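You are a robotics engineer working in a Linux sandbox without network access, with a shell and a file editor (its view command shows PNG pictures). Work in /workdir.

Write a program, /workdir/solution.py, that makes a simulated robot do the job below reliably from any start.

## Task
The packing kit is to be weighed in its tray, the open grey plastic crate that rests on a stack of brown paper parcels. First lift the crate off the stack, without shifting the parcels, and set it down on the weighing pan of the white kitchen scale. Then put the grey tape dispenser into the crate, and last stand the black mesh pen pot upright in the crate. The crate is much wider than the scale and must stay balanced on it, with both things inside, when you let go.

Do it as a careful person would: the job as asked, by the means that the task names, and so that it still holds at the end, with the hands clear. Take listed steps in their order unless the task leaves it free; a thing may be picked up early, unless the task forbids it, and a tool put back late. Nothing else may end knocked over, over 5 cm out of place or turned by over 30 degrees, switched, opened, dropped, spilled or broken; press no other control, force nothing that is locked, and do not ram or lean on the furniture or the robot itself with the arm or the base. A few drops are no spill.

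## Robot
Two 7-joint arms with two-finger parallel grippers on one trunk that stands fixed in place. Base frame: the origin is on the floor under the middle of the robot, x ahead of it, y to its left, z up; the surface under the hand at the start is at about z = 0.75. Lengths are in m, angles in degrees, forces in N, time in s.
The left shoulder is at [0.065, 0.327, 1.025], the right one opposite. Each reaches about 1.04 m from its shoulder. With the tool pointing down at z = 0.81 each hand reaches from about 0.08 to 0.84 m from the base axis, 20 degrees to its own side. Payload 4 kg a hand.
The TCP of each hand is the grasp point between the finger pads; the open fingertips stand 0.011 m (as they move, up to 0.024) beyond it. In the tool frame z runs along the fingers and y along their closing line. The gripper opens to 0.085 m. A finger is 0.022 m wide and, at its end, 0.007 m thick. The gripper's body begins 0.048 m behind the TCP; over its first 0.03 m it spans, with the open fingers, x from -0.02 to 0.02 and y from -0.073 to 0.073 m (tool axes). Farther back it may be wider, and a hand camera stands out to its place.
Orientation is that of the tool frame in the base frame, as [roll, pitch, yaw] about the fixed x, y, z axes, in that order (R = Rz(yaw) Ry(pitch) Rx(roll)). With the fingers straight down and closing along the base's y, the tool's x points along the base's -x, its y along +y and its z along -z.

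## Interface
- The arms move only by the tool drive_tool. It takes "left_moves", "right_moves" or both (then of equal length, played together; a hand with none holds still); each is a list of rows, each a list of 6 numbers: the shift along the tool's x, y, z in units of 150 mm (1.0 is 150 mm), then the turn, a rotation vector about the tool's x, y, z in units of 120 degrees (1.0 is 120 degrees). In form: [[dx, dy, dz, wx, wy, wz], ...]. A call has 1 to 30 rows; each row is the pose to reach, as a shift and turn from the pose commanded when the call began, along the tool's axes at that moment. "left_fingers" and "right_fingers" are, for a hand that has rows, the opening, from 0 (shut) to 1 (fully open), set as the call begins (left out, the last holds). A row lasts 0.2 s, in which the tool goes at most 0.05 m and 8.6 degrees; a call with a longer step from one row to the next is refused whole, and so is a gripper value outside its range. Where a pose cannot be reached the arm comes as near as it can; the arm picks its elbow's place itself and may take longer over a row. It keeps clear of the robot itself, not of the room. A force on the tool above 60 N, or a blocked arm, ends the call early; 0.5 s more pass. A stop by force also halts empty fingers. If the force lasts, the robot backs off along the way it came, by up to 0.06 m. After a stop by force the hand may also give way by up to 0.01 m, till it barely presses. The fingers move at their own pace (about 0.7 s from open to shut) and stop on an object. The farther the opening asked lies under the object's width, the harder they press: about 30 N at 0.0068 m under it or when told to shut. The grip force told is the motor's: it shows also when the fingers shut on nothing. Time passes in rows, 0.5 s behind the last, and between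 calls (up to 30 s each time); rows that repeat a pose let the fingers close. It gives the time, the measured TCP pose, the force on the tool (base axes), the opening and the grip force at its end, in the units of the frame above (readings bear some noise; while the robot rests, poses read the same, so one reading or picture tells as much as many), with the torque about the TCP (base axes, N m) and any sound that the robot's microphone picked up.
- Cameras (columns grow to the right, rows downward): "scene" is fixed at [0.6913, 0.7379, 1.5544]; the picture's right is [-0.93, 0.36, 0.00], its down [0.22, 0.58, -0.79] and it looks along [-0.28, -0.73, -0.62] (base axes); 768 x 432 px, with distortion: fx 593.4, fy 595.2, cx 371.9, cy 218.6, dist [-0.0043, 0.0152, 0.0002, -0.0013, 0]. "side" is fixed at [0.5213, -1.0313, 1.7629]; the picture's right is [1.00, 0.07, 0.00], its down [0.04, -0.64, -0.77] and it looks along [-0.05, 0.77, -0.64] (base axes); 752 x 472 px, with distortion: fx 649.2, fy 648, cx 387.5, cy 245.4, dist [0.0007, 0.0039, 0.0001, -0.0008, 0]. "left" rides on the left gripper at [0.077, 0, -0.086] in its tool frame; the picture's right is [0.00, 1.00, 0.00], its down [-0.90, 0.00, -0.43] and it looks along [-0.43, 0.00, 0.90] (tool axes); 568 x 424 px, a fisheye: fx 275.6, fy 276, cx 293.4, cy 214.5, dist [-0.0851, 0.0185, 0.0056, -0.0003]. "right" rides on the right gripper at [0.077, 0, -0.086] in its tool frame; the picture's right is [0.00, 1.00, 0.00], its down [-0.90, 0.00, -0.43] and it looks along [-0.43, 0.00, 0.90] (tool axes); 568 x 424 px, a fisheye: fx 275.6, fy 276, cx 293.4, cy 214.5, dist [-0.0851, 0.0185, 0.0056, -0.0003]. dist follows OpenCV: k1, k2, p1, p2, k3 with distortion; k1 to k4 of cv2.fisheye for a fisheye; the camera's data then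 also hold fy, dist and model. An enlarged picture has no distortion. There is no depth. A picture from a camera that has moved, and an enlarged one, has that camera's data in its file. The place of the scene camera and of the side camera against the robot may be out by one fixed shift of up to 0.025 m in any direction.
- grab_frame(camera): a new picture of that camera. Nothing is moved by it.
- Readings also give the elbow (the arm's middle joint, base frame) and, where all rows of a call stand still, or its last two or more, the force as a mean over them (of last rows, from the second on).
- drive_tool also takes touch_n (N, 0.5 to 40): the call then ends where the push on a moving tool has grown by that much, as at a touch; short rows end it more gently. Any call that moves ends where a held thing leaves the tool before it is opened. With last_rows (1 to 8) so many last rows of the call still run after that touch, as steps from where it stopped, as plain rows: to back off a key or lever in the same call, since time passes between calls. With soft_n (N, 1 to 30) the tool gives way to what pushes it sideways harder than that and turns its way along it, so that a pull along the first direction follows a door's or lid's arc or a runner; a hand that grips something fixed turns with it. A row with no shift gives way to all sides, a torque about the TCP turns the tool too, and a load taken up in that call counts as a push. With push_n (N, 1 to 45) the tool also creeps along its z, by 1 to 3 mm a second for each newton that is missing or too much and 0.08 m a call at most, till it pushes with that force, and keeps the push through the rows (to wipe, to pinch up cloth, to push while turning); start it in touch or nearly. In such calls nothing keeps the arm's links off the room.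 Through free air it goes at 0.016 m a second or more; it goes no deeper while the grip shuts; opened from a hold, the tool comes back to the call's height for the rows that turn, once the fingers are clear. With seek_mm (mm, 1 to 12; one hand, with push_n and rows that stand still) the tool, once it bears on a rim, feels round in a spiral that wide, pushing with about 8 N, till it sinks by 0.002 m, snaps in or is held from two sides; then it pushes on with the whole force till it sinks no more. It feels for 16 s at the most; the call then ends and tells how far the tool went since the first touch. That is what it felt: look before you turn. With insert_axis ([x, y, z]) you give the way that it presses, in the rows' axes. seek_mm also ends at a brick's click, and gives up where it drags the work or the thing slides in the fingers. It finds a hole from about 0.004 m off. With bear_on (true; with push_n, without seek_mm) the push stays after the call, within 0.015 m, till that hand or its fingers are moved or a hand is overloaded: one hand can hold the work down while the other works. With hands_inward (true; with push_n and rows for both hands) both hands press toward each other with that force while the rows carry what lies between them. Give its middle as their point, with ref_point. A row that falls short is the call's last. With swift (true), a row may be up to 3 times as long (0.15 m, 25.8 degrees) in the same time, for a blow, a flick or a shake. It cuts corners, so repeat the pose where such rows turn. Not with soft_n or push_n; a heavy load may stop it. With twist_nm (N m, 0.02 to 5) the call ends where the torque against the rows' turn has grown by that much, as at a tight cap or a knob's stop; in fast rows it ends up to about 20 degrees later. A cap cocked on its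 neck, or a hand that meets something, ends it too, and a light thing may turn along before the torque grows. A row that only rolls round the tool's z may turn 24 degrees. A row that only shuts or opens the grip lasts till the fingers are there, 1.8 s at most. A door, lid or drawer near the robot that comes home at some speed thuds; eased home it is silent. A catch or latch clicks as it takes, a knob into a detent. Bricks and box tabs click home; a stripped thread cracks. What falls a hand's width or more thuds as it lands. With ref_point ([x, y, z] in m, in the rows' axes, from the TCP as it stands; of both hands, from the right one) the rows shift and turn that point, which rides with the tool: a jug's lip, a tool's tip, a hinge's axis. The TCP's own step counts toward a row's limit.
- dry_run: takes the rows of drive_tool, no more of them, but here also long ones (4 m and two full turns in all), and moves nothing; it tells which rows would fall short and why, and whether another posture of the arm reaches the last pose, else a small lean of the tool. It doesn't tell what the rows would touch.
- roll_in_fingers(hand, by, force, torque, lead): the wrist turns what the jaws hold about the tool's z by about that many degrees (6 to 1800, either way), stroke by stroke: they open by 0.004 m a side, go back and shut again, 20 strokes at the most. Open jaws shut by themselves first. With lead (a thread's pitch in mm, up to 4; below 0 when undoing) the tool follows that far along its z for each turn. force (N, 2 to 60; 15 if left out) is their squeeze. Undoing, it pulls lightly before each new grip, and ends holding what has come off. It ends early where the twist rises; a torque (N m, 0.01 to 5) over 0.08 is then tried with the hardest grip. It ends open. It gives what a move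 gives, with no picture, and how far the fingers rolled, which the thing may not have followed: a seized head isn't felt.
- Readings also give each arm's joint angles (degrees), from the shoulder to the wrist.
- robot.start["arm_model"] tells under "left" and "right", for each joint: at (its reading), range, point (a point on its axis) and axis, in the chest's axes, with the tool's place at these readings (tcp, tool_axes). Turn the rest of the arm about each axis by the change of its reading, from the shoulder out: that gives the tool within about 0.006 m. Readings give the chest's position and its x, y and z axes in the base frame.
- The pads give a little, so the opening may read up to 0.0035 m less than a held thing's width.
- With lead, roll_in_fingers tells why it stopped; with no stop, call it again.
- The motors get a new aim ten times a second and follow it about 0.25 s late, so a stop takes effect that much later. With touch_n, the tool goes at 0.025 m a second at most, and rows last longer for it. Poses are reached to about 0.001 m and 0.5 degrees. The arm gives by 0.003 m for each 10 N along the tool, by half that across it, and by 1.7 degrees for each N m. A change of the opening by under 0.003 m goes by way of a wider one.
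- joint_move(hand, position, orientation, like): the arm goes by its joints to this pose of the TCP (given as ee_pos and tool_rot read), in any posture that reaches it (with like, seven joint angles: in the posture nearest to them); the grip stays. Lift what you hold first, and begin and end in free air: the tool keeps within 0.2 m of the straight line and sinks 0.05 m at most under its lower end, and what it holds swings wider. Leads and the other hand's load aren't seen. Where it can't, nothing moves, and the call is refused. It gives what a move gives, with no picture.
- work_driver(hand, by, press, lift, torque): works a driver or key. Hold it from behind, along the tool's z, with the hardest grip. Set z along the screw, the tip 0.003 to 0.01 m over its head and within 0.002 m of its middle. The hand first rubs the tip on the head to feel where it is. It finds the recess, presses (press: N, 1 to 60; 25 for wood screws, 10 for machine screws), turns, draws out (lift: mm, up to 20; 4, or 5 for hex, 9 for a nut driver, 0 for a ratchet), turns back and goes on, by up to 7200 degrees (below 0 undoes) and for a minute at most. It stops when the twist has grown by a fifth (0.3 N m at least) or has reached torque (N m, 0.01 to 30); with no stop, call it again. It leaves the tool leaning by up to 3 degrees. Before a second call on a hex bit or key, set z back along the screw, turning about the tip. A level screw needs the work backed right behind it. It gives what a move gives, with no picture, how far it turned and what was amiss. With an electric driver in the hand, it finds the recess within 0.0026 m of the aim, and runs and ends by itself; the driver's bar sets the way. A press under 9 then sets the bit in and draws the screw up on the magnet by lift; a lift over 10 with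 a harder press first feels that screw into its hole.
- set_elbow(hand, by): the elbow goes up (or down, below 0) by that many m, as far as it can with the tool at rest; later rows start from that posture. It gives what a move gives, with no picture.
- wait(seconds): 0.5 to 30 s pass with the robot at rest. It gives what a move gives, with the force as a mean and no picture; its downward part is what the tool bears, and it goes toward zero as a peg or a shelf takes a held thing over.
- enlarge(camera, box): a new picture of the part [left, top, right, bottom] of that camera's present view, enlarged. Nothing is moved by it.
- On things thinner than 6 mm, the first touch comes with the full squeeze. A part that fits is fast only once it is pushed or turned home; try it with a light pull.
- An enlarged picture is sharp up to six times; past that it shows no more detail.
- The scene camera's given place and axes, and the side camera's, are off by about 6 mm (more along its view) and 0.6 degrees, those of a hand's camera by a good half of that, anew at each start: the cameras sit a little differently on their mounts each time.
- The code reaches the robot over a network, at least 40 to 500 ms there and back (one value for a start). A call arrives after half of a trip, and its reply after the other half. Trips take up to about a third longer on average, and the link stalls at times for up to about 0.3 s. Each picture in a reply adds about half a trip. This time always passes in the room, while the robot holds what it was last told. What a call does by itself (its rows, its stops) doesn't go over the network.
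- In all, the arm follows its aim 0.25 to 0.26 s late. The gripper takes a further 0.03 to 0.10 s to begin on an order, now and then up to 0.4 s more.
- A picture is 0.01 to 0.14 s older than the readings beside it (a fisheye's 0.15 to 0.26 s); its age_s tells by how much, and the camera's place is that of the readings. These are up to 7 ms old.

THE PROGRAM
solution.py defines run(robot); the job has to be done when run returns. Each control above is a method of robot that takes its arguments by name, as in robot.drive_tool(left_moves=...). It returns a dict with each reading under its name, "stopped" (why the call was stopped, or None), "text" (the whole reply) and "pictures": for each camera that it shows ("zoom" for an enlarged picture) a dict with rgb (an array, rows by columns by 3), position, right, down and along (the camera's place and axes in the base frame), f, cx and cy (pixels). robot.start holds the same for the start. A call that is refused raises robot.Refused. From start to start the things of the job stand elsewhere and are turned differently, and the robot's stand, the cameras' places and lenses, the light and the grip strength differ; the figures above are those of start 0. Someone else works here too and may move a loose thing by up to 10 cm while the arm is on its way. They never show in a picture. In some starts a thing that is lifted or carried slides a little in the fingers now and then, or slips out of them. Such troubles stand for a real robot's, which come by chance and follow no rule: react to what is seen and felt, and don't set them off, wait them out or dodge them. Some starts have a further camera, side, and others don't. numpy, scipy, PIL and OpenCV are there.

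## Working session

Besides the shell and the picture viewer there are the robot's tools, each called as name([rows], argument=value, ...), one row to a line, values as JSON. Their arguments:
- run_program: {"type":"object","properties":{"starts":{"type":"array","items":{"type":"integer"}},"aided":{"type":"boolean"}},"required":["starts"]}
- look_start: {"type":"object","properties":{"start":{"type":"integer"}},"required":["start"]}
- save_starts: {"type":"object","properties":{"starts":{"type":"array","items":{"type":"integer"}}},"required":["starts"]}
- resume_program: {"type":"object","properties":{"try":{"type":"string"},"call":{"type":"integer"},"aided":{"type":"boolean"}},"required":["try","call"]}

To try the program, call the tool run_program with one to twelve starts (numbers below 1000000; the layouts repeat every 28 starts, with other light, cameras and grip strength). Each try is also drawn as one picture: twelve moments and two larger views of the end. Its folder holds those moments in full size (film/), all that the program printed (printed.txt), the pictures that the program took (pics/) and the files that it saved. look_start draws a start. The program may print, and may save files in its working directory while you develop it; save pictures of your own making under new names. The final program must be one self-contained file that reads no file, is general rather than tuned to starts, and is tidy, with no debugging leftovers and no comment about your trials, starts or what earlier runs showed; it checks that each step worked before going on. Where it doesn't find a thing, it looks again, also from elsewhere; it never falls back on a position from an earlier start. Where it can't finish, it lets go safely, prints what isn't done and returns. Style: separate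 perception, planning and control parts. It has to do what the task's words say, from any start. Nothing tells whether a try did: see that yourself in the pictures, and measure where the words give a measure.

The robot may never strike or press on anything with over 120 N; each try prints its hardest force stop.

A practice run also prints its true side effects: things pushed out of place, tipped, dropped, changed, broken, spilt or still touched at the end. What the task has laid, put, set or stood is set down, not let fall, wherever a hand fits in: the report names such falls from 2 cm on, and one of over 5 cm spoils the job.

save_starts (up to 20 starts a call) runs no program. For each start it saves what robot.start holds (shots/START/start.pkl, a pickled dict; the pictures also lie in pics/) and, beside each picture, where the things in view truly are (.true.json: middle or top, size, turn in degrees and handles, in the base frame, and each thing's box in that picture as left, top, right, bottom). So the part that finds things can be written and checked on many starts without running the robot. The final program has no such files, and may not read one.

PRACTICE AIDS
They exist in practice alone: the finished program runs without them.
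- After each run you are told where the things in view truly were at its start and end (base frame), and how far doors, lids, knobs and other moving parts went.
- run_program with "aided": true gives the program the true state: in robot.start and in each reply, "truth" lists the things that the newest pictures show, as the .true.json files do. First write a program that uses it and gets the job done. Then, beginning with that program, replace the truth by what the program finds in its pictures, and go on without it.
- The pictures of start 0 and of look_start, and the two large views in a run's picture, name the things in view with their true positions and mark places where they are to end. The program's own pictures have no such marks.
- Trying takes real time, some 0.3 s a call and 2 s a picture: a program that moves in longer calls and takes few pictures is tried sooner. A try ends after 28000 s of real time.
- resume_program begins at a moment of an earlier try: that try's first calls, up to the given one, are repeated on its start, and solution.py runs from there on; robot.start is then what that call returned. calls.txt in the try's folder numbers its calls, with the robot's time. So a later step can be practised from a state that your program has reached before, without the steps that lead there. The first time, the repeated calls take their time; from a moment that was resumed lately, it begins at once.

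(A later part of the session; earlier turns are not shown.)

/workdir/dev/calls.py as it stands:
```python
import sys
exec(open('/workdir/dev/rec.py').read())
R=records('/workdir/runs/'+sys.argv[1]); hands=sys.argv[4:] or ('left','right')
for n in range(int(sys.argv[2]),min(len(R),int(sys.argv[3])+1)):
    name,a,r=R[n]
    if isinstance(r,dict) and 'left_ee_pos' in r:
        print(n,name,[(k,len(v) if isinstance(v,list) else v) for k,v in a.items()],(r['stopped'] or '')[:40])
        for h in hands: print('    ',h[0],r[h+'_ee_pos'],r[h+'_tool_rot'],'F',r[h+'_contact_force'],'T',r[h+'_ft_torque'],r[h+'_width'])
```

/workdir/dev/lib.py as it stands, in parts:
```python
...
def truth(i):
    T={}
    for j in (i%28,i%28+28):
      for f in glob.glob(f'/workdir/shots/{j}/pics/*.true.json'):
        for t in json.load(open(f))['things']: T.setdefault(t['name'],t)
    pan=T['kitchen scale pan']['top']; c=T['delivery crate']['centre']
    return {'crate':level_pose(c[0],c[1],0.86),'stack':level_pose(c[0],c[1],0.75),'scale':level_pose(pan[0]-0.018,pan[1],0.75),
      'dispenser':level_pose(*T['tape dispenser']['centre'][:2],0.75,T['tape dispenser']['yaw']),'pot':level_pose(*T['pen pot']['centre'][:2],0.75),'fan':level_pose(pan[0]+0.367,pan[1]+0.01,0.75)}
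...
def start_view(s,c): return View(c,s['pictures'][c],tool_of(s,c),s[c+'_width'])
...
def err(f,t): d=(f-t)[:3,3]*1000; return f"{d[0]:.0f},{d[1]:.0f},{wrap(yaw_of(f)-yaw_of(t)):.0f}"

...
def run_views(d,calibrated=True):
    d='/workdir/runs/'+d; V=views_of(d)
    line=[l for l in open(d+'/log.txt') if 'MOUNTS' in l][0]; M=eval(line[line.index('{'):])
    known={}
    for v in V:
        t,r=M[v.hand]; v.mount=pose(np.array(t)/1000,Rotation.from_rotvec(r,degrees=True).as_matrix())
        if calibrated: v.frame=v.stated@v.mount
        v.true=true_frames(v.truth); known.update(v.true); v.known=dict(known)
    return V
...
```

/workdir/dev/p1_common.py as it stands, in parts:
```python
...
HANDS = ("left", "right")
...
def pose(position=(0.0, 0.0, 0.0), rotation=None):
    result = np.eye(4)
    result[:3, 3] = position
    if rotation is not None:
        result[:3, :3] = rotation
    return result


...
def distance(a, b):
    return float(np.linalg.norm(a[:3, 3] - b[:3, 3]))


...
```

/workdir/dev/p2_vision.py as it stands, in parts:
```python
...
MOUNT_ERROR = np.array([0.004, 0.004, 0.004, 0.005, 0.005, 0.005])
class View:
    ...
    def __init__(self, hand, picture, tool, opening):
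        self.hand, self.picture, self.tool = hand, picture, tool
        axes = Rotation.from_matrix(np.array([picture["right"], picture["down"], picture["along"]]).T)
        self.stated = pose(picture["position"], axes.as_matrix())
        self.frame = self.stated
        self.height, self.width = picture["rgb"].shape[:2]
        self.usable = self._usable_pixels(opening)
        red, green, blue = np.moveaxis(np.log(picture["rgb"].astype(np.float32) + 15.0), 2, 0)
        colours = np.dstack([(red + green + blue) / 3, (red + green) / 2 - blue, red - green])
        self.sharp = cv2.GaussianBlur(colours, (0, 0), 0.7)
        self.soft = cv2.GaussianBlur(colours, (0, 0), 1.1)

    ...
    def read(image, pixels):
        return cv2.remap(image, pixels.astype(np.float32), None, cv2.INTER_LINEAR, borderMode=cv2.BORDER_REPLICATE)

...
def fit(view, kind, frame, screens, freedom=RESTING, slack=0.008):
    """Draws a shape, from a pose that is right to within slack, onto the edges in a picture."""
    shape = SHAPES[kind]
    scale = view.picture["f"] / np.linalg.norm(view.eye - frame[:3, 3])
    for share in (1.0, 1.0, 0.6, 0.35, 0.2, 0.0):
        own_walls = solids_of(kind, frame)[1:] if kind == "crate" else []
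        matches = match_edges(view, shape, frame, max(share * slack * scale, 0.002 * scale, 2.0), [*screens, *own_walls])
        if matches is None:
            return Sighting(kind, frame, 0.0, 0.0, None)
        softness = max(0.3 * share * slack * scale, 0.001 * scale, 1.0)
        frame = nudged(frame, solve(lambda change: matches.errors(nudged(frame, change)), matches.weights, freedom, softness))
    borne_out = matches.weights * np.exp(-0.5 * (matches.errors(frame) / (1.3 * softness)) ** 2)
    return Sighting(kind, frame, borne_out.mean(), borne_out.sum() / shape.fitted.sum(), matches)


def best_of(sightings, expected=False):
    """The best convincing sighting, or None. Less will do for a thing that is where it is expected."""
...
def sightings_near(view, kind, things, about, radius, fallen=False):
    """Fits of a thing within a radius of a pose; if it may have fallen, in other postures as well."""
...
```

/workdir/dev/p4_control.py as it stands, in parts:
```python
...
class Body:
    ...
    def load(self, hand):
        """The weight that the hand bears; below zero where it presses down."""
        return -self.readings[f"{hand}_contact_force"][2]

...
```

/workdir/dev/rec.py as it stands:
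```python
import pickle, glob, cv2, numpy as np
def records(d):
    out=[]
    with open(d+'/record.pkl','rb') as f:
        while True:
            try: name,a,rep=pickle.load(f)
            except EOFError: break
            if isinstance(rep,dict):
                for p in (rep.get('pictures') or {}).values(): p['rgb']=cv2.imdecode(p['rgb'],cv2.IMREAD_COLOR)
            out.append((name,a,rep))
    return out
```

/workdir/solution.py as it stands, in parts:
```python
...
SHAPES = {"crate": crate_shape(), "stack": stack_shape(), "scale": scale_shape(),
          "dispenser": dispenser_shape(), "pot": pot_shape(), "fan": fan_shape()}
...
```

```bash
cd /workdir; cat > dev/t_start.py <<'E'
exec(open('/workdir/dev/lib.py').read())
cv2.setNumThreads(1)
kinds=sys.argv[1].split(',')
for i in map(int,sys.argv[2:]):
    s=pickle.load(open(f'/workdir/shots/{i}/start.pkl','rb')); T=truth(i); out=[]; things={}
    V=[start_view(s,h) for h in HANDS]
    for k in kinds:
        t=time.time(); S=[]
        if k=='stack' and 'crate' not in things: continue
        for v in V:
            mid,r=(things['crate'],0.04) if k=='stack' else (pose(v.eye+0.15*v.frame[:3,2]),0.5)
            S+=list(sightings_near(v,k,things,mid,r))
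        b=best_of(S); good=[x for x in S if distance(x.frame,T[k])<0.025]; bad=[x for x in S if distance(x.frame,T[k])>=0.025 and x.seen>=SHAPES[k].least]
        if b: things[k]=b.frame
        g=[max([(round(float(x.score),2),round(float(x.seen),2)) for x in good if x.matches and x.matches.view is v],default=0) for v in V]
        out.append(f"{k[:3]} "+(f"{err(b.frame,T[k])} {b.score:.2f}/{b.seen:.2f}" if b else f"NONE")+(f' {g}' if len(kinds)<2 else '')+f" ({max([x.score for x in bad],default=0):.2f})"+(f" {time.time()-t:.0f}s" if i<2 else ''))
    print(i,'|'.join(out),flush=True)
E
(python3 dev/t_start.py crate 0 1 2 3 4 5 6 7 8 9 10 11 12 13 > /tmp/a.txt &  python3 dev/t_start.py crate 14 15 16 17 18 19 20 21 22 23 24 25 26 27 > /tmp/b.txt; wait); cat /tmp/a.txt /tmp/b.txt
```

```text
0 cra -5,-2,0 0.82/0.36 [(0.57, 0.31), (0.82, 0.36)] (0.75) 2s
1 cra -6,-7,-0 0.89/0.26 [(0.48, 0.23), (0.89, 0.26)] (0.54) 2s
2 cra -0,-7,-0 0.82/0.26 [(0.65, 0.36), (0.82, 0.26)] (0.59)
3 cra NONE [(0.62, 0.32), (0.96, 0.23)] (0.60)
4 cra -2,-2,-0 0.67/0.26 [(0.67, 0.26), (0.79, 0.21)] (0.00)
5 cra 4,-3,-0 0.84/0.33 [(0.84, 0.33), (0.92, 0.26)] (0.71)
6 cra -6,2,-0 0.95/0.53 [(0.95, 0.53), 0] (0.73)
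7 cra -2,0,-0 0.94/0.29 [(0.82, 0.32), (0.94, 0.29)] (0.66)
8 cra -2,-1,-0 0.92/0.45 [(0.92, 0.45), (0.87, 0.22)] (0.76)
9 cra -3,-3,-0 0.87/0.34 [(0.87, 0.34), (0.86, 0.24)] (0.73)
10 cra -3,-1,0 0.86/0.49 [(0.86, 0.49), 0] (0.69)
11 cra -1,-3,-0 0.82/0.44 [(0.82, 0.44), (0.84, 0.24)] (0.70)
12 cra -4,-8,-0 0.94/0.48 [(0.94, 0.48), (0.86, 0.23)] (0.76)
13 cra -5,-2,0 0.94/0.30 [(0.78, 0.39), (0.94, 0.3)] (0.71)
14 cra -1,-2,-0 0.62/0.31 [(0.62, 0.31), 0] (0.61)
15 cra -3,-2,-0 0.85/0.45 [(0.85, 0.45), (0.89, 0.17)] (0.71)
16 cra -3,1,-0 0.93/0.33 [(0.71, 0.37), (0.93, 0.33)] (0.69)
17 cra -6,-1,-0 0.85/0.41 [(0.85, 0.41), (0.81, 0.21)] (0.80)
18 cra -2,-0,-0 0.86/0.47 [(0.86, 0.47), 0] (0.72)
19 cra 1,-2,-0 0.82/0.31 [(0.82, 0.31), (0.83, 0.2)] (0.70)
20 cra 2,-1,-0 0.81/0.43 [(0.81, 0.43), 0] (0.71)
21 cra 1,-5,-0 0.82/0.26 [(0.82, 0.26), (0.84, 0.22)] (0.66)
22 cra NONE [(0.55, 0.27), (0.81, 0.21)] (0.55)
23 cra 2,-1,0 0.84/0.41 [(0.84, 0.41), (0.84, 0.23)] (0.70)
24 cra -1,1,-0 0.81/0.44 [(0.81, 0.44), (0.9, 0.25)] (0.68)
25 cra -3,8,-0 0.67/0.34 [(0.67, 0.34), (0.77, 0.24)] (0.62)
26 cra 2,0,0 0.94/0.47 [(0.94, 0.47), (0.83, 0.2)] (0.72)
27 cra 0,-1,0 0.93/0.30 [(0.85, 0.35), (0.93, 0.3)] (0.72)
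```

```bash
cd /workdir; python3 - <<'E'
import re
p='dev/p2_vision.py'; s=open(p).read()
s=s.replace("""        self.frame = self.stated
        self.height""","""        self.frame, self.doubt = self.stated, MOUNT_ERROR
        self.height""")
s=s.replace("""    shape = SHAPES[kind]
    scale = view.picture["f"]""","""    shape, freedom = SHAPES[kind], np.maximum(freedom, view.doubt)
    scale = view.picture["f"]""")
open(p,'w').write(s)
p='dev/lib.py'; s=open(p).read()
s=s.replace("if calibrated: v.frame=v.stated@v.mount","if calibrated: v.frame=v.stated@v.mount; v.doubt=np.zeros(6)")
open(p,'w').write(s)
E
(python3 dev/t_start.py crate 0 1 2 3 4 5 6 7 8 9 10 11 12 13 > /tmp/a.txt &  python3 dev/t_start.py crate 14 15 16 17 18 19 20 21 22 23 24 25 26 27 > /tmp/b.txt; wait); cat /tmp/a.txt /tmp/b.txt
```

```text
0 cra -0,-3,0 0.94/0.51 [(0.94, 0.51), (0.93, 0.43)] (0.83) 3s
1 cra 0,-3,0 0.93/0.45 [(0.93, 0.45), (0.93, 0.28)] (0.78) 3s
2 cra 0,-3,-0 0.93/0.52 [(0.93, 0.52), (0.96, 0.31)] (0.71)
3 cra -5,2,-0 0.94/0.49 [(0.94, 0.49), (0.97, 0.24)] (0.75)
4 cra 1,-1,-0 0.90/0.35 [(0.9, 0.35), (0.97, 0.26)] (0.69)
5 cra 2,-3,0 0.89/0.35 [(0.89, 0.35), (0.93, 0.26)] (0.74)
6 cra -6,3,-0 0.96/0.54 [(0.96, 0.54), 0] (0.73)
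7 cra -1,-0,0 0.90/0.34 [(0.9, 0.34), (0.95, 0.3)] (0.71)
8 cra -2,-1,0 0.94/0.46 [(0.94, 0.46), (0.92, 0.25)] (0.76)
9 cra -4,-3,-0 0.91/0.36 [(0.91, 0.36), (0.93, 0.26)] (0.77)
10 cra -3,-1,0 0.94/0.53 [(0.94, 0.53), 0] (0.73)
11 cra -1,-3,-0 0.93/0.50 [(0.93, 0.5), (0.9, 0.25)] (0.78)
12 cra -4,-8,-0 0.95/0.49 [(0.95, 0.49), (0.93, 0.25)] (0.79)
13 cra -2,1,0 0.92/0.40 [(0.92, 0.4), (0.95, 0.31)] (0.80)
14 cra -1,-1,0 0.95/0.47 [(0.95, 0.47), 0] (0.74)
15 cra -3,-2,-0 0.96/0.51 [(0.96, 0.51), (0.94, 0.18)] (0.74)
16 cra -4,-1,-0 0.95/0.49 [(0.95, 0.49), (0.78, 0.27)] (0.80)
17 cra -6,-1,-0 0.92/0.45 [(0.92, 0.45), (0.87, 0.23)] (0.83)
18 cra -2,-0,-0 0.93/0.51 [(0.93, 0.51), 0] (0.75)
19 cra 3,-2,-0 0.88/0.33 [(0.88, 0.33), (0.95, 0.23)] (0.74)
20 cra 2,-1,-0 0.95/0.51 [(0.95, 0.51), 0] (0.76)
21 cra 3,-5,-0 0.88/0.28 [(0.88, 0.28), (0.91, 0.22)] (0.71)
22 cra -2,-4,-0 0.93/0.45 [(0.93, 0.45), (0.83, 0.21)] (0.77)
23 cra 2,-1,0 0.94/0.48 [(0.94, 0.48), (0.92, 0.25)] (0.76)
24 cra -1,1,-0 0.93/0.50 [(0.93, 0.5), (0.95, 0.25)] (0.75)
25 cra -3,1,0 0.95/0.50 [(0.95, 0.5), (0.92, 0.29)] (0.61)
26 cra 2,0,0 0.95/0.47 [(0.95, 0.47), (0.97, 0.24)] (0.70)
27 cra 3,-3,0 0.93/0.39 [(0.93, 0.39), (0.79, 0.25)] (0.80)
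```

```bash
cd /workdir; (python3 dev/t_start.py crate,scale,fan,stack,dispenser,pot $(seq 0 19) > /tmp/a.txt &  python3 dev/t_start.py crate,scale,fan,stack,dispenser,pot $(seq 20 39) > /tmp/b.txt; wait); cat /tmp/a.txt /tmp/b.txt
```

```text
0 cra -0,-3,0 0.94/0.51 (0.83) 3s|sca -4,-2,-0 0.99/0.99 (0.49) 2s|fan 7,-3,0 0.87/0.87 (0.00) 1s|sta -6,-1,0 0.96/0.15 (0.00) 0s|dis -3,-4,-1 0.86/0.54 (0.53) 9s|pot 4,-5,0 0.86/0.35 (0.00) 4s
1 cra 0,-3,0 0.93/0.45 (0.78) 3s|sca 2,-4,0 0.98/0.98 (0.48) 2s|fan 5,-5,-1 0.82/0.82 (0.46) 1s|sta -9,-4,1 0.93/0.15 (0.00) 0s|dis -6,-5,3 0.79/0.50 (0.43) 10s|pot -3,-4,0 0.85/0.23 (0.00) 6s
2 cra 0,-3,-0 0.93/0.52 (0.71)|sca 2,-4,-0 0.98/0.98 (0.00)|fan 12,-4,-0 0.85/0.85 (0.00)|sta -1,-3,0 0.94/0.15 (0.00)|dis 5,-2,-2 0.77/0.48 (0.00)|pot NONE (0.00)
3 cra -5,2,-0 0.94/0.49 (0.75)|sca -2,-0,0 0.98/0.98 (0.00)|fan 7,0,-1 0.84/0.84 (0.00)|sta -6,-0,1 0.93/0.15 (0.00)|dis 1,-6,-1 0.81/0.51 (0.62)|pot -2,-1,0 0.92/0.44 (0.00)
4 cra 1,-1,-0 0.90/0.35 (0.69)|sca -2,-0,-0 0.99/0.99 (0.46)|fan 7,-1,-0 0.85/0.85 (0.52)|sta -4,0,0 0.95/0.15 (0.00)|dis -2,-1,-0 0.81/0.51 (0.40)|pot NONE (0.00)
5 cra 2,-3,0 0.89/0.35 (0.74)|sca -5,-1,-0 0.99/0.99 (0.57)|fan 6,-2,-1 0.80/0.80 (0.00)|sta 2,-0,0 0.90/0.15 (0.00)|dis -7,1,1 0.87/0.71 (0.79)|pot NONE (0.00)
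6 cra -6,3,-0 0.96/0.54 (0.73)|sca -6,0,-0 0.99/0.99 (0.00)|fan 12,-2,-1 0.83/0.83 (0.51)|sta -0,-2,1 0.90/0.14 (0.00)|dis 3,4,-0 0.84/0.51 (0.53)|pot 7,2,-0 0.78/0.24 (0.00)
7 cra -1,-0,0 0.90/0.34 (0.71)|sca -0,-3,-0 0.98/0.98 (0.00)|fan 7,-2,-0 0.85/0.85 (0.00)|sta -5,1,0 0.93/0.10 (0.00)|dis -6,-2,2 0.76/0.48 (0.45)|pot NONE (0.00)
8 cra -2,-1,0 0.94/0.46 (0.76)|sca 4,4,0 0.99/0.99 (0.47)|fan 16,6,-1 0.83/0.83 (0.00)|sta -0,4,0 0.93/0.13 (0.00)|dis 7,2,2 0.85/0.54 (0.56)|pot NONE (0.00)
9 cra -4,-3,-0 0.91/0.36 (0.77)|sca 1,-1,-0 0.99/0.99 (0.00)|fan NONE (0.00)|sta -6,2,0 0.90/0.15 (0.00)|dis -2,-0,1 0.86/0.52 (0.44)|pot -5,-6,-0 0.82/0.34 (0.00)
10 cra -3,-1,0 0.94/0.53 (0.73)|sca -4,-7,-0 0.99/0.99 (0.49)|fan 7,-8,-1 0.86/0.86 (0.00)|sta -6,-6,0 0.94/0.15 (0.00)|dis -3,-1,-0 0.84/0.51 (0.00)|pot 5,-3,-0 0.85/0.39 (0.00)
11 cra -1,-3,-0 0.93/0.50 (0.78)|sca -4,-1,-0 0.99/0.99 (0.45)|fan NONE (0.00)|sta -8,-2,0 0.75/0.18 (0.00)|dis -2,-6,-1 0.83/0.52 (0.49)|pot -3,-1,-0 0.87/0.31 (0.00)
12 cra -4,-8,-0 0.95/0.49 (0.79)|sca -4,4,-0 0.99/0.99 (0.47)|fan NONE (0.00)|sta -7,6,1 0.88/0.17 (0.00)|dis -3,6,-1 0.81/0.49 (0.72)|pot 4,-11,-0 0.89/0.34 (0.00)
13 cra -2,1,0 0.92/0.40 (0.80)|sca -5,-2,0 0.98/0.98 (0.00)|fan 8,-1,0 0.83/0.83 (0.00)|sta -8,-0,0 0.90/0.10 (0.00)|dis -4,2,1 0.88/0.52 (0.63)|pot NONE (0.00)
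14 cra -1,-1,0 0.95/0.47 (0.74)|sca -7,-7,0 0.99/0.99 (0.60)|fan 4,-5,-1 0.81/0.81 (0.56)|sta -11,-6,0 0.95/0.15 (0.00)|dis -5,-6,1 0.86/0.71 (0.70)|pot NONE (0.00)
15 cra -3,-2,-0 0.96/0.51 (0.74)|sca -4,-0,0 0.99/0.99 (0.60)|fan 6,2,-1 0.83/0.83 (0.47)|sta -7,0,0 0.95/0.15 (0.00)|dis -2,1,-2 0.80/0.51 (0.52)|pot NONE (0.00)
16 cra -4,-1,-0 0.95/0.49 (0.80)|sca -4,-4,-0 0.99/0.99 (0.62)|fan 8,1,-0 0.86/0.86 (0.53)|sta -7,1,0 0.94/0.15 (0.00)|dis -7,4,1 0.81/0.50 (0.45)|pot -4,1,0 0.83/0.41 (0.00)
17 cra -6,-1,-0 0.92/0.45 (0.83)|sca -2,-5,0 0.99/0.99 (0.50)|fan NONE (0.00)|sta -6,-2,0 0.93/0.09 (0.00)|dis -2,-9,2 0.81/0.51 (0.45)|pot NONE (0.00)
18 cra -2,-0,-0 0.93/0.51 (0.75)|sca 4,-1,0 0.99/0.99 (0.47)|fan 14,-1,-0 0.85/0.85 (0.49)|sta 1,0,1 0.93/0.15 (0.00)|dis 2,-1,1 0.90/0.57 (0.53)|pot 4,-1,0 0.78/0.25 (0.00)
19 cra 3,-2,-0 0.88/0.33 (0.74)|sca -1,-3,-0 0.99/0.99 (0.56)|fan NONE (0.47)|sta -4,-6,0 0.92/0.18 (0.56)|dis 4,-4,-2 0.74/0.46 (0.50)|pot NONE (0.00)
20 cra 2,-1,-0 0.95/0.51 (0.76)|sca -1,-5,0 0.99/0.99 (0.56)|fan 10,-4,-1 0.81/0.81 (0.00)|sta -5,-5,1 0.92/0.15 (0.00)|dis -2,-6,0 0.88/0.55 (0.46)|pot -1,-5,0 0.86/0.43 (0.00)
21 cra 3,-5,-0 0.88/0.28 (0.71)|sca 3,-4,-0 0.99/0.99 (0.00)|fan NONE (0.51)|sta 1,-3,0 0.93/0.21 (0.56)|dis 1,1,1 0.83/0.51 (0.63)|pot NONE (0.00)
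22 cra -2,-4,-0 0.93/0.45 (0.77)|sca 1,-2,-0 0.97/0.97 (0.58)|fan 12,-3,-1 0.82/0.82 (0.00)|sta -1,-1,0 0.92/0.13 (0.00)|dis 3,-2,-1 0.87/0.55 (0.57)|pot 3,-7,0 0.65/0.20 (0.00)
23 cra 2,-1,0 0.94/0.48 (0.76)|sca -7,-2,0 0.99/0.99 (0.49)|fan NONE (0.00)|sta NONE (0.00)|dis -4,-5,-0 0.92/0.58 (0.72)|pot 7,-1,0 0.85/0.28 (0.00)
24 cra -1,1,-0 0.93/0.50 (0.75)|sca 4,-3,-0 0.99/0.99 (0.00)|fan 13,-3,-1 0.88/0.88 (0.00)|sta 1,-3,1 0.90/0.14 (0.00)|dis 5,-4,-1 0.88/0.55 (0.48)|pot NONE (0.00)
25 cra -3,1,0 0.95/0.50 (0.61)|sca -3,-1,-0 0.99/0.99 (0.48)|fan 10,4,-0 0.84/0.84 (0.47)|sta -4,5,0 0.92/0.14 (0.00)|dis 0,5,-1 0.90/0.62 (0.63)|pot NONE (0.00)
26 cra 2,0,0 0.95/0.47 (0.70)|sca 1,2,0 0.99/0.99 (0.57)|fan 11,2,-1 0.82/0.82 (0.53)|sta -1,4,0 0.94/0.15 (0.00)|dis 0,2,1 0.92/0.58 (0.00)|pot 6,1,0 0.89/0.37 (0.00)
27 cra 3,-3,0 0.93/0.39 (0.80)|sca 3,-1,-0 0.99/0.99 (0.00)|fan 12,-1,0 0.84/0.84 (0.51)|sta -0,-0,0 0.92/0.13 (0.00)|dis 6,-8,-1 0.81/0.51 (0.00)|pot 7,-3,0 0.86/0.27 (0.00)
28 cra -2,3,0 0.95/0.50 (0.79)|sca -5,2,-0 0.99/0.99 (0.00)|fan 6,2,0 0.84/0.84 (0.00)|sta -7,3,0 0.94/0.13 (0.00)|dis -2,1,-1 0.85/0.54 (0.38)|pot 2,2,0 0.92/0.36 (0.00)
29 cra -1,-2,-0 0.96/0.51 (0.76)|sca -4,-6,-0 0.99/0.99 (0.00)|fan NONE (0.00)|sta -5,-5,0 0.86/0.10 (0.00)|dis -5,-5,3 0.80/0.51 (0.48)|pot 1,-5,0 0.88/0.44 (0.00)
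30 cra 3,-0,0 0.94/0.53 (0.72)|sca -1,2,-0 0.99/0.99 (0.54)|fan 9,1,-1 0.86/0.86 (0.51)|sta -1,4,0 0.96/0.15 (0.00)|dis 0,4,-2 0.85/0.54 (0.00)|pot 5,6,0 0.68/0.22 (0.00)
31 cra 1,-2,-0 0.94/0.50 (0.71)|sca 1,4,0 0.98/0.98 (0.00)|fan 12,6,-0 0.84/0.84 (0.49)|sta -3,5,1 0.94/0.14 (0.00)|dis 5,1,-2 0.84/0.53 (0.00)|pot 9,-9,0 0.90/0.40 (0.00)
32 cra 1,2,-0 0.94/0.46 (0.79)|sca 2,-2,0 0.98/0.98 (0.56)|fan 13,-1,-1 0.82/0.82 (0.55)|sta -3,-2,1 0.92/0.15 (0.00)|dis 5,-5,-1 0.85/0.54 (0.00)|pot NONE (0.00)
33 cra 1,-6,-0 0.91/0.38 (0.70)|sca 1,-10,0 0.98/0.98 (0.56)|fan -232,-437,90 0.61/0.46 (0.61)|sta 1,-0,-0 0.97/0.18 (0.00)|dis -2,10,0 0.85/0.69 (0.70)|pot NONE (0.00)
34 cra -1,2,0 0.96/0.52 (0.77)|sca -0,1,0 0.98/0.98 (0.47)|fan 10,5,-0 0.85/0.85 (0.48)|sta -5,4,1 0.92/0.14 (0.00)|dis 2,9,0 0.84/0.51 (0.52)|pot 2,8,-0 0.82/0.24 (0.00)
35 cra 3,2,0 0.91/0.35 (0.75)|sca -3,-2,0 0.99/0.99 (0.55)|fan NONE (0.00)|sta -7,-1,0 0.90/0.21 (0.00)|dis 0,-7,2 0.82/0.52 (0.51)|pot -1,1,-0 0.93/0.31 (0.00)
36 cra 4,-1,-0 0.88/0.34 (0.70)|sca 4,2,-0 0.98/0.96 (0.59)|fan 17,0,-1 0.80/0.80 (0.00)|sta 4,2,-0 0.91/0.13 (0.00)|dis -1,12,1 0.78/0.49 (0.51)|pot NONE (0.00)
37 cra 3,-2,-0 0.94/0.50 (0.77)|sca -2,-2,0 0.99/0.99 (0.49)|fan -235,-442,92 0.59/0.47 (0.59)|sta -7,-3,1 0.74/0.16 (0.00)|dis -4,1,1 0.87/0.53 (0.52)|pot 4,-4,0 0.88/0.22 (0.00)
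38 cra -2,5,0 0.93/0.51 (0.77)|sca 0,2,0 0.99/0.99 (0.00)|fan 11,2,1 0.86/0.86 (0.00)|sta -2,4,0 0.97/0.14 (0.00)|dis 1,13,1 0.87/0.63 (0.69)|pot 3,3,0 0.85/0.36 (0.00)
39 cra -4,4,0 0.90/0.36 (0.79)|sca -6,-1,0 0.98/0.98 (0.61)|fan 6,-0,-1 0.84/0.84 (0.56)|sta -10,-1,0 0.95/0.15 (0.00)|dis -2,-2,-1 0.90/0.57 (0.46)|pot -1,3,-0 0.87/0.20 (0.00)
```

```bash
cd /workdir; cat runs/009_start21/log.txt | cut -c1-170 | head -120
```

```text
[  0    0.0]    TRUE delivery crate [0.51, 0.3, 0.92] -90.0 0
[  0    0.0]    TRUE kitchen scale pan [0.558, -0.1, 0.768] -90.0 None
[  0    0.0]    TRUE tape dispenser [0.516, -0.539, 0.786] -101.0 0
[  0    0.0]    TRUE pen pot [0.776, 0.194, 0.799] 127.0 0
[  0    0.0] survey 
[  0    0.0]  find crate
[  0    0.0]    recognise <view left > crate 0.5000 -> <crate (0.5076,0.2954,0.8560 y179.7 t0.0) 0.89/0.61> 1.8s
[  0    0.0]    recognise <view right > crate 0.5000 -> <crate (0.5120,0.2947,0.8592 y0.2 t0.0) 0.96/0.53> 2.0s
[  0    0.0]   spot_in crate -> True 3.8s
[  0    0.0]  find scale
[  0    0.0]    recognise <view left > scale 0.5000 -> <scale (0.5406,-0.1039,0.7500 y-0.6 t0.0) 0.97/0.79> 
[  0    0.0]    recognise <view right > scale 0.5000 -> <scale (0.5423,-0.1038,0.7500 y-0.1 t0.0) 0.98/0.98> 
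[  0    0.0]   spot_in scale -> True 1.1s
[  0    0.0]  find stack
[  0    0.0]    recognise <view left > stack 0.0500 -> <stack (0.5112,0.2980,0.7500 y-0.0 t0.0) 0.89/0.15> 
[  0    0.0]    recognise <view right > stack 0.0500 -> <stack (0.5099,0.2949,0.7500 y0.2 t0.0) 0.94/0.20> 
[  0    0.0]   spot_in stack -> True 
[  0    0.0]   recognise <view left > fan 0.5000 -> None 
[  0    0.0]   recognise <view right > fan 0.5000 -> None 
[  0    0.0]  spot_in fan -> False 
[  0    0.0]  look_at right
[  2   10.9]   look right
[  3   10.9]  look_at left
[  5   15.9]   look left
[  6   15.9]  calibrate 
[  6   15.9]   track <view left > scale -> <scale (0.5406,-0.1039,0.7500 y-0.6 t0.0) 0.97/0.79> 
[  6   15.9]   track <view left > stack -> <stack (0.5112,0.2980,0.7500 y-0.0 t0.0) 0.89/0.15> 
[  6   15.9]   track <view left > crate -> <crate (0.5134,0.2954,0.8569 y-0.2 t0.4) 0.91/0.56> 
[  6   15.9]   track <view right > scale -> <scale (0.5423,-0.1038,0.7500 y-0.1 t0.0) 0.98/0.98> 
[  6   15.9]   track <view right > stack -> <stack (0.5099,0.2950,0.7500 y0.2 t0.0) 0.94/0.20> 
[  6   15.9]   track <view right > crate -> <crate (0.5122,0.2951,0.8588 y0.3 t0.2) 0.96/0.53> 
[  6   15.9]   track <view right 3> scale -> <scale (0.5399,-0.1027,0.7500 y0.0 t0.0) 0.89/0.89> 
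[  6   15.9]   track <view right 3> stack -> <stack (0.5075,0.2966,0.7500 y0.2 t0.0) 0.80/0.12> 
[  6   15.9]   track <view right 3> crate -> None 
[  6   15.9]   track <view left 6> scale -> None 
[  6   15.9]   track <view left 6> stack -> None 
[  6   15.9]   track <view left 6> crate -> <crate (0.5153,0.3032,0.8566 y-0.2 t0.5) 0.95/0.90> 
[  6   15.9]   track <view left > scale -> <scale (0.5409,-0.1015,0.7500 y-0.1 t0.0) 0.99/0.81> 
[  6   15.9]   track <view left > stack -> <stack (0.5082,0.3019,0.7500 y0.4 t0.0) 0.88/0.16> 
[  6   15.9]   track <view left > crate -> <crate (0.5098,0.2999,0.8606 y0.1 t0.3) 0.91/0.56> 
[  6   15.9]   track <view right > scale -> <scale (0.5416,-0.1017,0.7500 y0.1 t0.0) 0.99/0.99> 
[  6   15.9]   track <view right > stack -> <stack (0.5073,0.2983,0.7500 y0.3 t0.0) 0.93/0.21> 
[  6   15.9]   track <view right > crate -> <crate (0.5094,0.2972,0.8624 y0.4 t0.4) 0.96/0.53> 
[  6   15.9]   track <view right 3> scale -> <scale (0.5414,-0.1016,0.7500 y0.3 t0.0) 0.98/0.98> 
[  6   15.9]   track <view right 3> stack -> <stack (0.5087,0.2992,0.7500 y0.7 t0.0) 0.94/0.14> 
[  6   15.9]   track <view right 3> crate -> None 
[  6   15.9]   track <view left 6> scale -> None 
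[  6   15.9]   track <view left 6> stack -> None 
[  6   15.9]   track <view left 6> crate -> <crate (0.5108,0.3004,0.8598 y0.2 t0.5) 0.95/0.90> 
[  6   15.9]  MOUNTS {'left': ([3.8, -0.0, -4.8], [0.1, 0.06, -0.41]), 'right': ([1.4, 2.9, -4.3], [0.34, 0.07, -0.16])}
[  6   15.9]   recognise <view left > fan 0.5000 -> None 
[  6   15.9]   recognise <view right > fan 0.5000 -> None 
[  6   15.9]   recognise <view right 3> fan 0.5000 -> <fan (0.9327,-0.0905,0.7500 y2.0 t0.0) 0.64/0.64> 
[  6   15.9]   recognise <view left 6> fan 0.5000 -> None 
[  6   15.9]  spot_in fan -> True 1.2s
[  6   15.9]  find dispenser
[  6   15.9]    recognise <view left > dispenser 0.5000 -> None 5.4s
[  6   15.9]    recognise <view right > dispenser 0.5000 -> None 5.0s
[  6   15.9]    recognise <view right 3> dispenser 0.5000 -> <dispenser (0.5206,-0.5409,0.7500 y-99.6 t0.0) 0.72/0.45> 2.3s
[  6   15.9]    recognise <view left 6> dispenser 0.5000 -> <dispenser (0.8833,0.4996,0.7500 y-3.2 t0.0) 0.58/0.30> 2.7s
[  6   15.9]   spot_in dispenser -> True 15.5s
[  6   15.9]  find pot
[  6   15.9]    recognise <view left > pot 0.5000 -> None 14.4s
[  6   15.9]    recognise <view right > pot 0.5000 -> None 16.3s
[  6   15.9]    recognise <view right 3> pot 0.5000 -> None 16.4s
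[  6   15.9]    recognise <view left 6> pot 0.5000 -> None 14.9s
[  6   15.9]   spot_in pot -> False 62.0s
[  6   15.9]   look_at 
[  6   15.9]    rest left
[ 10   53.7]    look right
[ 11   53.7]    recognise <view right 11> pot 0.5000 -> None 9.5s
[ 11   53.7]   spot_in pot -> False 9.5s
[ 11   53.7]   look_at 
[ 11   53.7]    rest left
[ 13   67.5]    look right
[ 14   67.5]    recognise <view right 14> pot 0.5000 -> None 11.1s
[ 14   67.5]   spot_in pot -> False 11.1s
[ 14   67.5]   look_at 
[ 14   67.5]    rest right
[ 18   87.9]    look left
[ 19   87.9]    recognise <view left 19> pot 0.5000 -> <pot (0.7773,0.1942,0.7500 y0.1 t0.0) 0.69/0.35> 
[ 19   87.9]   spot_in pot -> True 
[ 19   87.9] THINGS {'crate': '(0.5105,0.3002,0.8600 y0.2 t0.0)', 'scale': '(0.5414,-0.1016,0.7500 y0.2 t0.0)', 'stack': '(0.5081,0.2993,0.7500 y0.5 t0.0)', 'fan': '(0.93
[ 19   87.9] move_crate 
[ 19   87.9]  plan_berth  -> (0.6114,-0.1034,0.7680 y14.0 t0.0) 
[ 19   87.9]  is_in_the_way dispenser (0.6114,-0.1034,0.7680 y14.0 t0.0) -> False 
[ 19   87.9]  is_in_the_way pot (0.6114,-0.1034,0.7680 y14.0 t0.0) -> False 
[ 21   87.9]  take crate
[ 23   97.1]   look left
[ 24   97.1]    track <view left 24> crate -> <crate (0.5106,0.2999,0.8601 y0.2 t0.4) 0.91/0.66> 
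[ 24   97.1]    recognise <view left 24> crate 0.1300 -> <crate (0.5045,0.3001,0.8603 y-179.9 t0.0) 0.94/0.67> 1.2s
[ 24   97.1]   confirm <view left 24> crate -> 0.0006 1.4s
[ 26  103.0]   check_still_there crate left
[ 26  103.0]    look left
[ 28  105.1]  bring_crate (0.6114,-0.1034,0.7680 y14.0 t0.0)
[ 29  108.0]   look right
[ 30  108.0]       TRUE delivery crate [0.51, 0.297, 0.94] -90.0 3
[ 30  108.0]    track <view right 30> crate -> <crate (0.5114,0.2919,0.8829 y0.5 t2.7) 0.87/0.53> 
[ 30  108.0]   confirm <view right 30> crate -> 0.0121 
[ 30  108.0]    track <view right 30> scale -> <scale (0.5432,-0.1024,0.7500 y0.2 t0.0) 0.95/0.95> 
[ 30  108.0]    recognise <view right 30> scale 0.1300 -> <scale (0.5432,-0.1024,0.7500 y0.2 t0.0) 0.95/0.95> 
[ 30  108.0]   confirm <view right 30> scale -> 0.0020 
[ 30  108.0]   plan_berth  -> (0.6114,-0.1034,0.7680 y14.0 t0.0) 
[ 31  111.9]   ! stopped in row 12 (right hand): the held thing left the tool; the commanded pose is now th []
[ 31  111.9]  bring_crate  RAISED Slip('the held thing slipped out of the fingers')
[ 31  111.9] move_crate  RAISED Slip('the held thing slipped out of the fingers')
[ 31  111.9] recover True
[ 33  116.6] find crate
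[ 33  116.6]  spot_in crate -> False 
[ 33  116.6]  look_at 
[ 33  116.6]   rest right
[ 38  126.5]   look left
[ 39  126.5]       TRUE delivery crate [0.56, 0.112, 0.92] -83.0 0
[ 39  126.5]   recognise <view left 39> crate 0.5000 -> <crate (0.5594,0.1118,0.8597 y7.3 t0.0) 0.91/0.81> 1.5s
[ 39  126.5]  spot_in crate -> True 1.5s
[ 39  126.5] move_crate 
[ 39  126.5]  plan_berth  -> (0.6114,-0.1034,0.7680 y14.0 t0.0) 
[ 39  126.5]  is_in_the_way dispenser (0.6114,-0.1034,0.7680 y14.0 t0.0) -> False 
[ 39  126.5]  is_in_the_way pot (0.6114,-0.1034,0.7680 y14.0 t0.0) -> False 
[ 41  126.5]  take crate
```

```bash
cd /workdir; cat runs/009_start21/log.txt | cut -c1-170 | sed -n 120,260p; python3 dev/calls.py 009_start21 26 34
```

```text
[ 41  126.5]  take crate
[ 43  135.7]   look left
[ 44  135.7]    track <view left 44> crate -> <crate (0.5602,0.1118,0.8603 y7.2 t0.3) 0.89/0.65> 
[ 44  135.7]    recognise <view left 44> crate 0.1300 -> <crate (0.5540,0.1113,0.8606 y-172.8 t0.0) 0.91/0.65> 
[ 44  135.7]   confirm <view left 44> crate -> 0.0012 1.1s
[ 46  141.2]   check_still_there crate left
[ 46  141.2]    look left
[ 48  143.4]  bring_crate (0.6114,-0.1034,0.7680 y14.0 t0.0)
[ 49  145.6]   look right
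[ 50  145.6]       TRUE delivery crate [0.56, 0.113, 0.947] -83.0 0
[ 50  145.6]    track <view right 50> crate -> <crate (0.5614,0.1129,0.8891 y7.3 t0.6) 0.94/0.55> 
[ 50  145.6]   confirm <view right 50> crate -> 0.0022 
[ 50  145.6]   plan_berth  -> (0.6114,-0.1034,0.7680 y14.0 t0.0) 
[ 51  148.2]   look right
[ 52  148.2]       TRUE delivery crate [0.585, 0.004, 0.949] -80.0 0
[ 52  148.2]    track <view right 52> crate -> <crate (0.5867,0.0025,0.8902 y10.4 t0.3) 0.93/0.54> 
[ 52  148.2]   confirm <view right 52> crate -> 0.0025 
[ 52  148.2]   plan_berth  -> (0.6114,-0.1034,0.7680 y14.0 t0.0) 
[ 53  150.7]   look right
[ 54  150.7]       TRUE delivery crate [0.609, -0.103, 0.95] -76.0 0
[ 54  150.7]    track <view right 54> crate -> <crate (0.6104,-0.1038,0.8924 y14.2 t0.3) 0.90/0.53> 
[ 54  150.7]   confirm <view right 54> crate -> 0.0008 
[ 55  152.2]  set_down (0.6114,-0.1034,0.7680 y14.0 t0.0)
[ 57  160.2]   ! stopped in row 6 (left hand): the force on the tool changed by as much as was asked; the c []
[ 57  160.2]   let_go 
[ 65  171.6]  rest left
[ 67  176.7]  inspect 
[ 67  176.7]   look_at right
[ 70  182.4]    look right
[ 71  182.4]        TRUE delivery crate [0.61, -0.104, 0.828] -76.0 0
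[ 71  182.4]    track <view right 71> crate -> <crate (0.6118,-0.1046,0.7696 y14.3 t0.4) 0.83/0.37> 
[ 71  182.4]    recognise <view right 71> crate 0.1300 -> None 1.4s
[ 71  182.4]   confirm <view right 71> crate -> 0.0027 1.5s
[ 71  182.4]    track <view right 71> scale -> <scale (0.5426,-0.1014,0.7500 y0.4 t0.0) 0.98/0.37> 
[ 71  182.4]    recognise <view right 71> scale 0.1300 -> None 
[ 71  182.4]   confirm <view right 71> scale -> 0.0013 
[ 71  182.4]  THINGS {'scale': '(0.5414,-0.1016,0.7500 y0.2 t0.0)', 'stack': '(0.5081,0.2993,0.7500 y0.5 t0.0)', 'fan': '(0.9327,-0.0905,0.7500 y2.0 t0.0)', 'dispenser': 
[ 71  182.4] pack dispenser
[ 71  182.4]  transfer dispenser
[ 71  182.4]   rest left
[ 72  182.4]   take dispenser
[ 73  190.8]    look right
[ 74  190.8]        TRUE tape dispenser [0.562, -0.566, 0.786] -101.0 0
[ 74  190.8]     track <view right 74> dispenser -> None 
[ 74  190.8]     recognise <view right 74> dispenser 0.1300 -> <dispenser (0.5634,-0.5692,0.7500 y-101.6 t0.0) 0.56/0.28> 
[ 74  190.8]    confirm <view right 74> dispenser -> 0.0536 
[ 74  190.8]   take  RAISED Setback('the dispenser has been moved')
[ 74  190.8]  transfer  RAISED Setback('the dispenser has been moved')
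[ 74  190.8] pack  RAISED Setback('the dispenser has been moved')
[ 74  190.8] recover False
[ 74  190.8] pack dispenser
[ 74  190.8]  transfer dispenser
[ 74  190.8]   rest left
[ 75  190.8]   take dispenser
[ 76  195.4]    look right
[ 77  195.4]     track <view right 77> dispenser -> <dispenser (0.5642,-0.5682,0.7500 y-100.5 t0.0) 0.57/0.40> 
[ 77  195.4]     recognise <view right 77> dispenser 0.1300 -> <dispenser (0.5642,-0.5682,0.7500 y-100.5 t0.0) 0.57/0.40> 
[ 77  195.4]    confirm <view right 77> dispenser -> 0.0021 
[ 79  201.3]    check_still_there dispenser right
[ 79  201.3]     look right
[ 81  203.4]   bring_thing (0.5756,-0.1448,0.7817 y-105.0 t0.0)
[ 83  211.4]   set_down (0.5756,-0.1448,0.7817 y-105.0 t0.0)
[ 85  220.2]    ! stopped in row 10 (right hand): the force on the tool changed by as much as was asked; the []
[ 85  220.2]    let_go 
[ 92  230.7]   look right
[ 93  230.7]       TRUE tape dispenser [0.574, -0.142, 0.816] -106.0 0
[ 93  230.7]    track <view right 93> dispenser -> None 
[ 93  230.7]    recognise <view right 93> dispenser 0.1300 -> None 2.1s
[ 93  230.7]   confirm <view right 93> dispenser RAISED Setback("the dispenser isn't where it was")
[ 93  230.7]  transfer  RAISED Setback("the dispenser isn't where it was")
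[ 93  230.7] pack  RAISED Setback("the dispenser isn't where it was")
[ 93  230.7] recover False
[ 93  230.7] find dispenser
[ 93  230.7]  spot_in dispenser -> False 
[ 93  230.7]  look_at 
[ 93  230.7]   rest left
[ 96  237.7]   look right
[ 97  237.7]   recognise <view right 97> dispenser 0.5000 -> <dispenser (0.5756,-0.1420,0.7816 y-106.4 t0.0) 0.60/0.43> 2.1s
[ 97  237.7]  spot_in dispenser -> True 2.1s
[ 97  237.7] pack pot
[ 97  237.7]  transfer pot
[ 97  237.7]   rest right
[100  245.3]   take pot
[102  252.4]    look left
[103  252.4]     track <view left 103> pot -> <pot (0.7754,0.1936,0.7500 y-4.1 t0.0) 0.76/0.31> 
[103  252.4]     recognise <view left 103> pot 0.1300 -> <pot (0.7754,0.1937,0.7500 y-0.1 t0.0) 0.76/0.32> 
[103  252.4]    confirm <view left 103> pot -> 0.0020 
[105  258.5]    check_still_there pot left
[105  258.5]     look left
[107  260.7]   bring_thing (0.5860,-0.0029,0.7821 y0.0 t0.0)
[108  267.3]   set_down (0.5860,-0.0029,0.7821 y0.0 t0.0)
[110  275.9]    ! stopped in row 9 (left hand): the force on the tool changed by as much as was asked; the c []
[110  275.9]    let_go 
[113  281.1]   look left
[114  281.1]       TRUE pen pot [0.583, -0.007, 0.829] 128.0 0
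[114  281.1]    track <view left 114> pot -> <pot (0.5822,-0.0075,0.7821 y0.3 t0.0) 0.74/0.31> 
[114  281.1]    recognise <view left 114> pot 0.1300 -> <pot (0.5824,-0.0075,0.7816 y0.1 t0.0) 0.74/0.31> 
[114  281.1]   confirm <view left 114> pot -> 0.0059 
[114  281.1] rest left
[116  286.8] inspect 
[116  286.8]  look_at right
[118  290.9]   look right
[119  290.9]   track <view right 119> crate -> <crate (0.6164,-0.1023,0.7602 y13.6 t1.2) 0.86/0.33> 
[119  290.9]   recognise <view right 119> crate 0.1300 -> None 
[119  290.9]  confirm <view right 119> crate -> 0.0117 
[119  290.9]   track <view right 119> scale -> <scale (0.5412,-0.1014,0.7500 y0.4 t0.0) 0.96/0.40> 
[119  290.9]   recognise <view right 119> scale 0.1300 -> None 
[119  290.9]  confirm <view right 119> scale -> 0.0005 
[119  290.9]   track <view right 119> dispenser -> <dispenser (0.5762,-0.1434,0.7816 y-103.6 t0.0) 0.60/0.34> 
[119  290.9]   recognise <view right 119> dispenser 0.1300 -> None 1.6s
[119  290.9]  confirm <view right 119> dispenser -> 0.0044 1.7s
[119  290.9]   track <view right 119> pot -> <pot (0.5829,-0.0081,0.7821 y0.2 t0.0) 0.83/0.41> 
[119  290.9]   recognise <view right 119> pot 0.1300 -> <pot (0.5917,-0.0054,0.7722 y-0.9 t0.0) 0.74/0.37> 
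[119  290.9]  confirm <view right 119> pot -> 0.0009 
[119  290.9] THINGS {'scale': '(0.5414,-0.1016,0.7500 y0.2 t0.0)', 'stack': '(0.5081,0.2993,0.7500 y0.5 t0.0)', 'fan': '(0.9327,-0.0905,0.7500 y2.0 t0.0)', 'pot': '(0.582
[119  290.9] rest left
[119  290.9] rest right
26 drive_tool [('left_moves', 13), ('right_moves', 13), ('touch_n', 5.0)] 
     l [0.5096, 0.4746, 0.9754] [179.9, 0.2, -179.7] F [0.1, 1.0, -0.3] T [0.02, 0.02, 0.0] 0.0382
     r [0.5091, 0.1251, 0.9759] [-179.9, 10.2, 180.0] F [-0.5, -0.2, -0.5] T [0.0, 0.03, -0.03] 0.0379
28 drive_tool [('left_moves', 5), ('left_fingers', 0.0), ('right_moves', 5), ('right_fingers', 0.0)] 
     l [0.5097, 0.4747, 0.9756] [-179.9, 0.3, -179.9] F [-0.4, 1.3, -0.2] T [0.02, -0.31, -0.08] 0.0102
     r [0.5092, 0.1248, 0.9759] [-179.8, 10.2, 180.0] F [-0.5, -1.4, 0.6] T [-0.02, -0.21, 0.03] 0.0103
29 drive_tool [('left_moves', 8), ('right_moves', 8)] 
     l [0.5102, 0.4751, 1.0053] [-179.4, 0.6, 180.0] F [0.4, 0.8, 0.2] T [-0.22, -0.13, -0.15] 0.0102
     r [0.5089, 0.1247, 1.0054] [-179.8, 10.4, -180.0] F [0.4, 0.4, -6.3] T [-0.71, 0.1, 0.07] 0.0106
31 drive_tool [('left_moves', 12), ('right_moves', 12)] stopped in row 12 (right hand): the held
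     l [0.5396, 0.2618, 1.0139] [178.7, 0.8, -173.0] F [1.3, 0.0, 0.0] T [0.17, 0.02, 0.04] 0.01
     r [0.5823, -0.0844, 1.0067] [178.8, 10.6, -173.2] F [-0.4, -0.1, 0.7] T [0.0, 0.01, 0.02] 0.0001
32 drive_tool [('left_moves', 5), ('left_fingers', 0.44705882352941173), ('right_moves', 5), ('right_fingers', 0.44705882352941173)] 
     l [0.5394, 0.261, 1.0138] [178.7, 0.8, -173.0] F [0.4, -0.4, 0.5] T [0.01, 0.04, -0.03] 0.0381
     r [0.582, -0.0847, 1.0062] [178.8, 10.6, -173.2] F [0.4, 0.4, -0.1] T [-0.04, 0.0, 0.0] 0.0381
33 drive_tool [('left_moves', 7), ('right_moves', 7)] 
     l [0.5392, 0.2602, 1.0641] [178.7, 0.8, -173.0] F [0.3, 0.5, -0.1] T [0.0, -0.02, -0.06] 0.0381
     r [0.5818, -0.0845, 1.0561] [178.8, 10.6, -173.2] F [0.1, 0.5, -1.0] T [0.02, -0.03, -0.02] 0.0381
```

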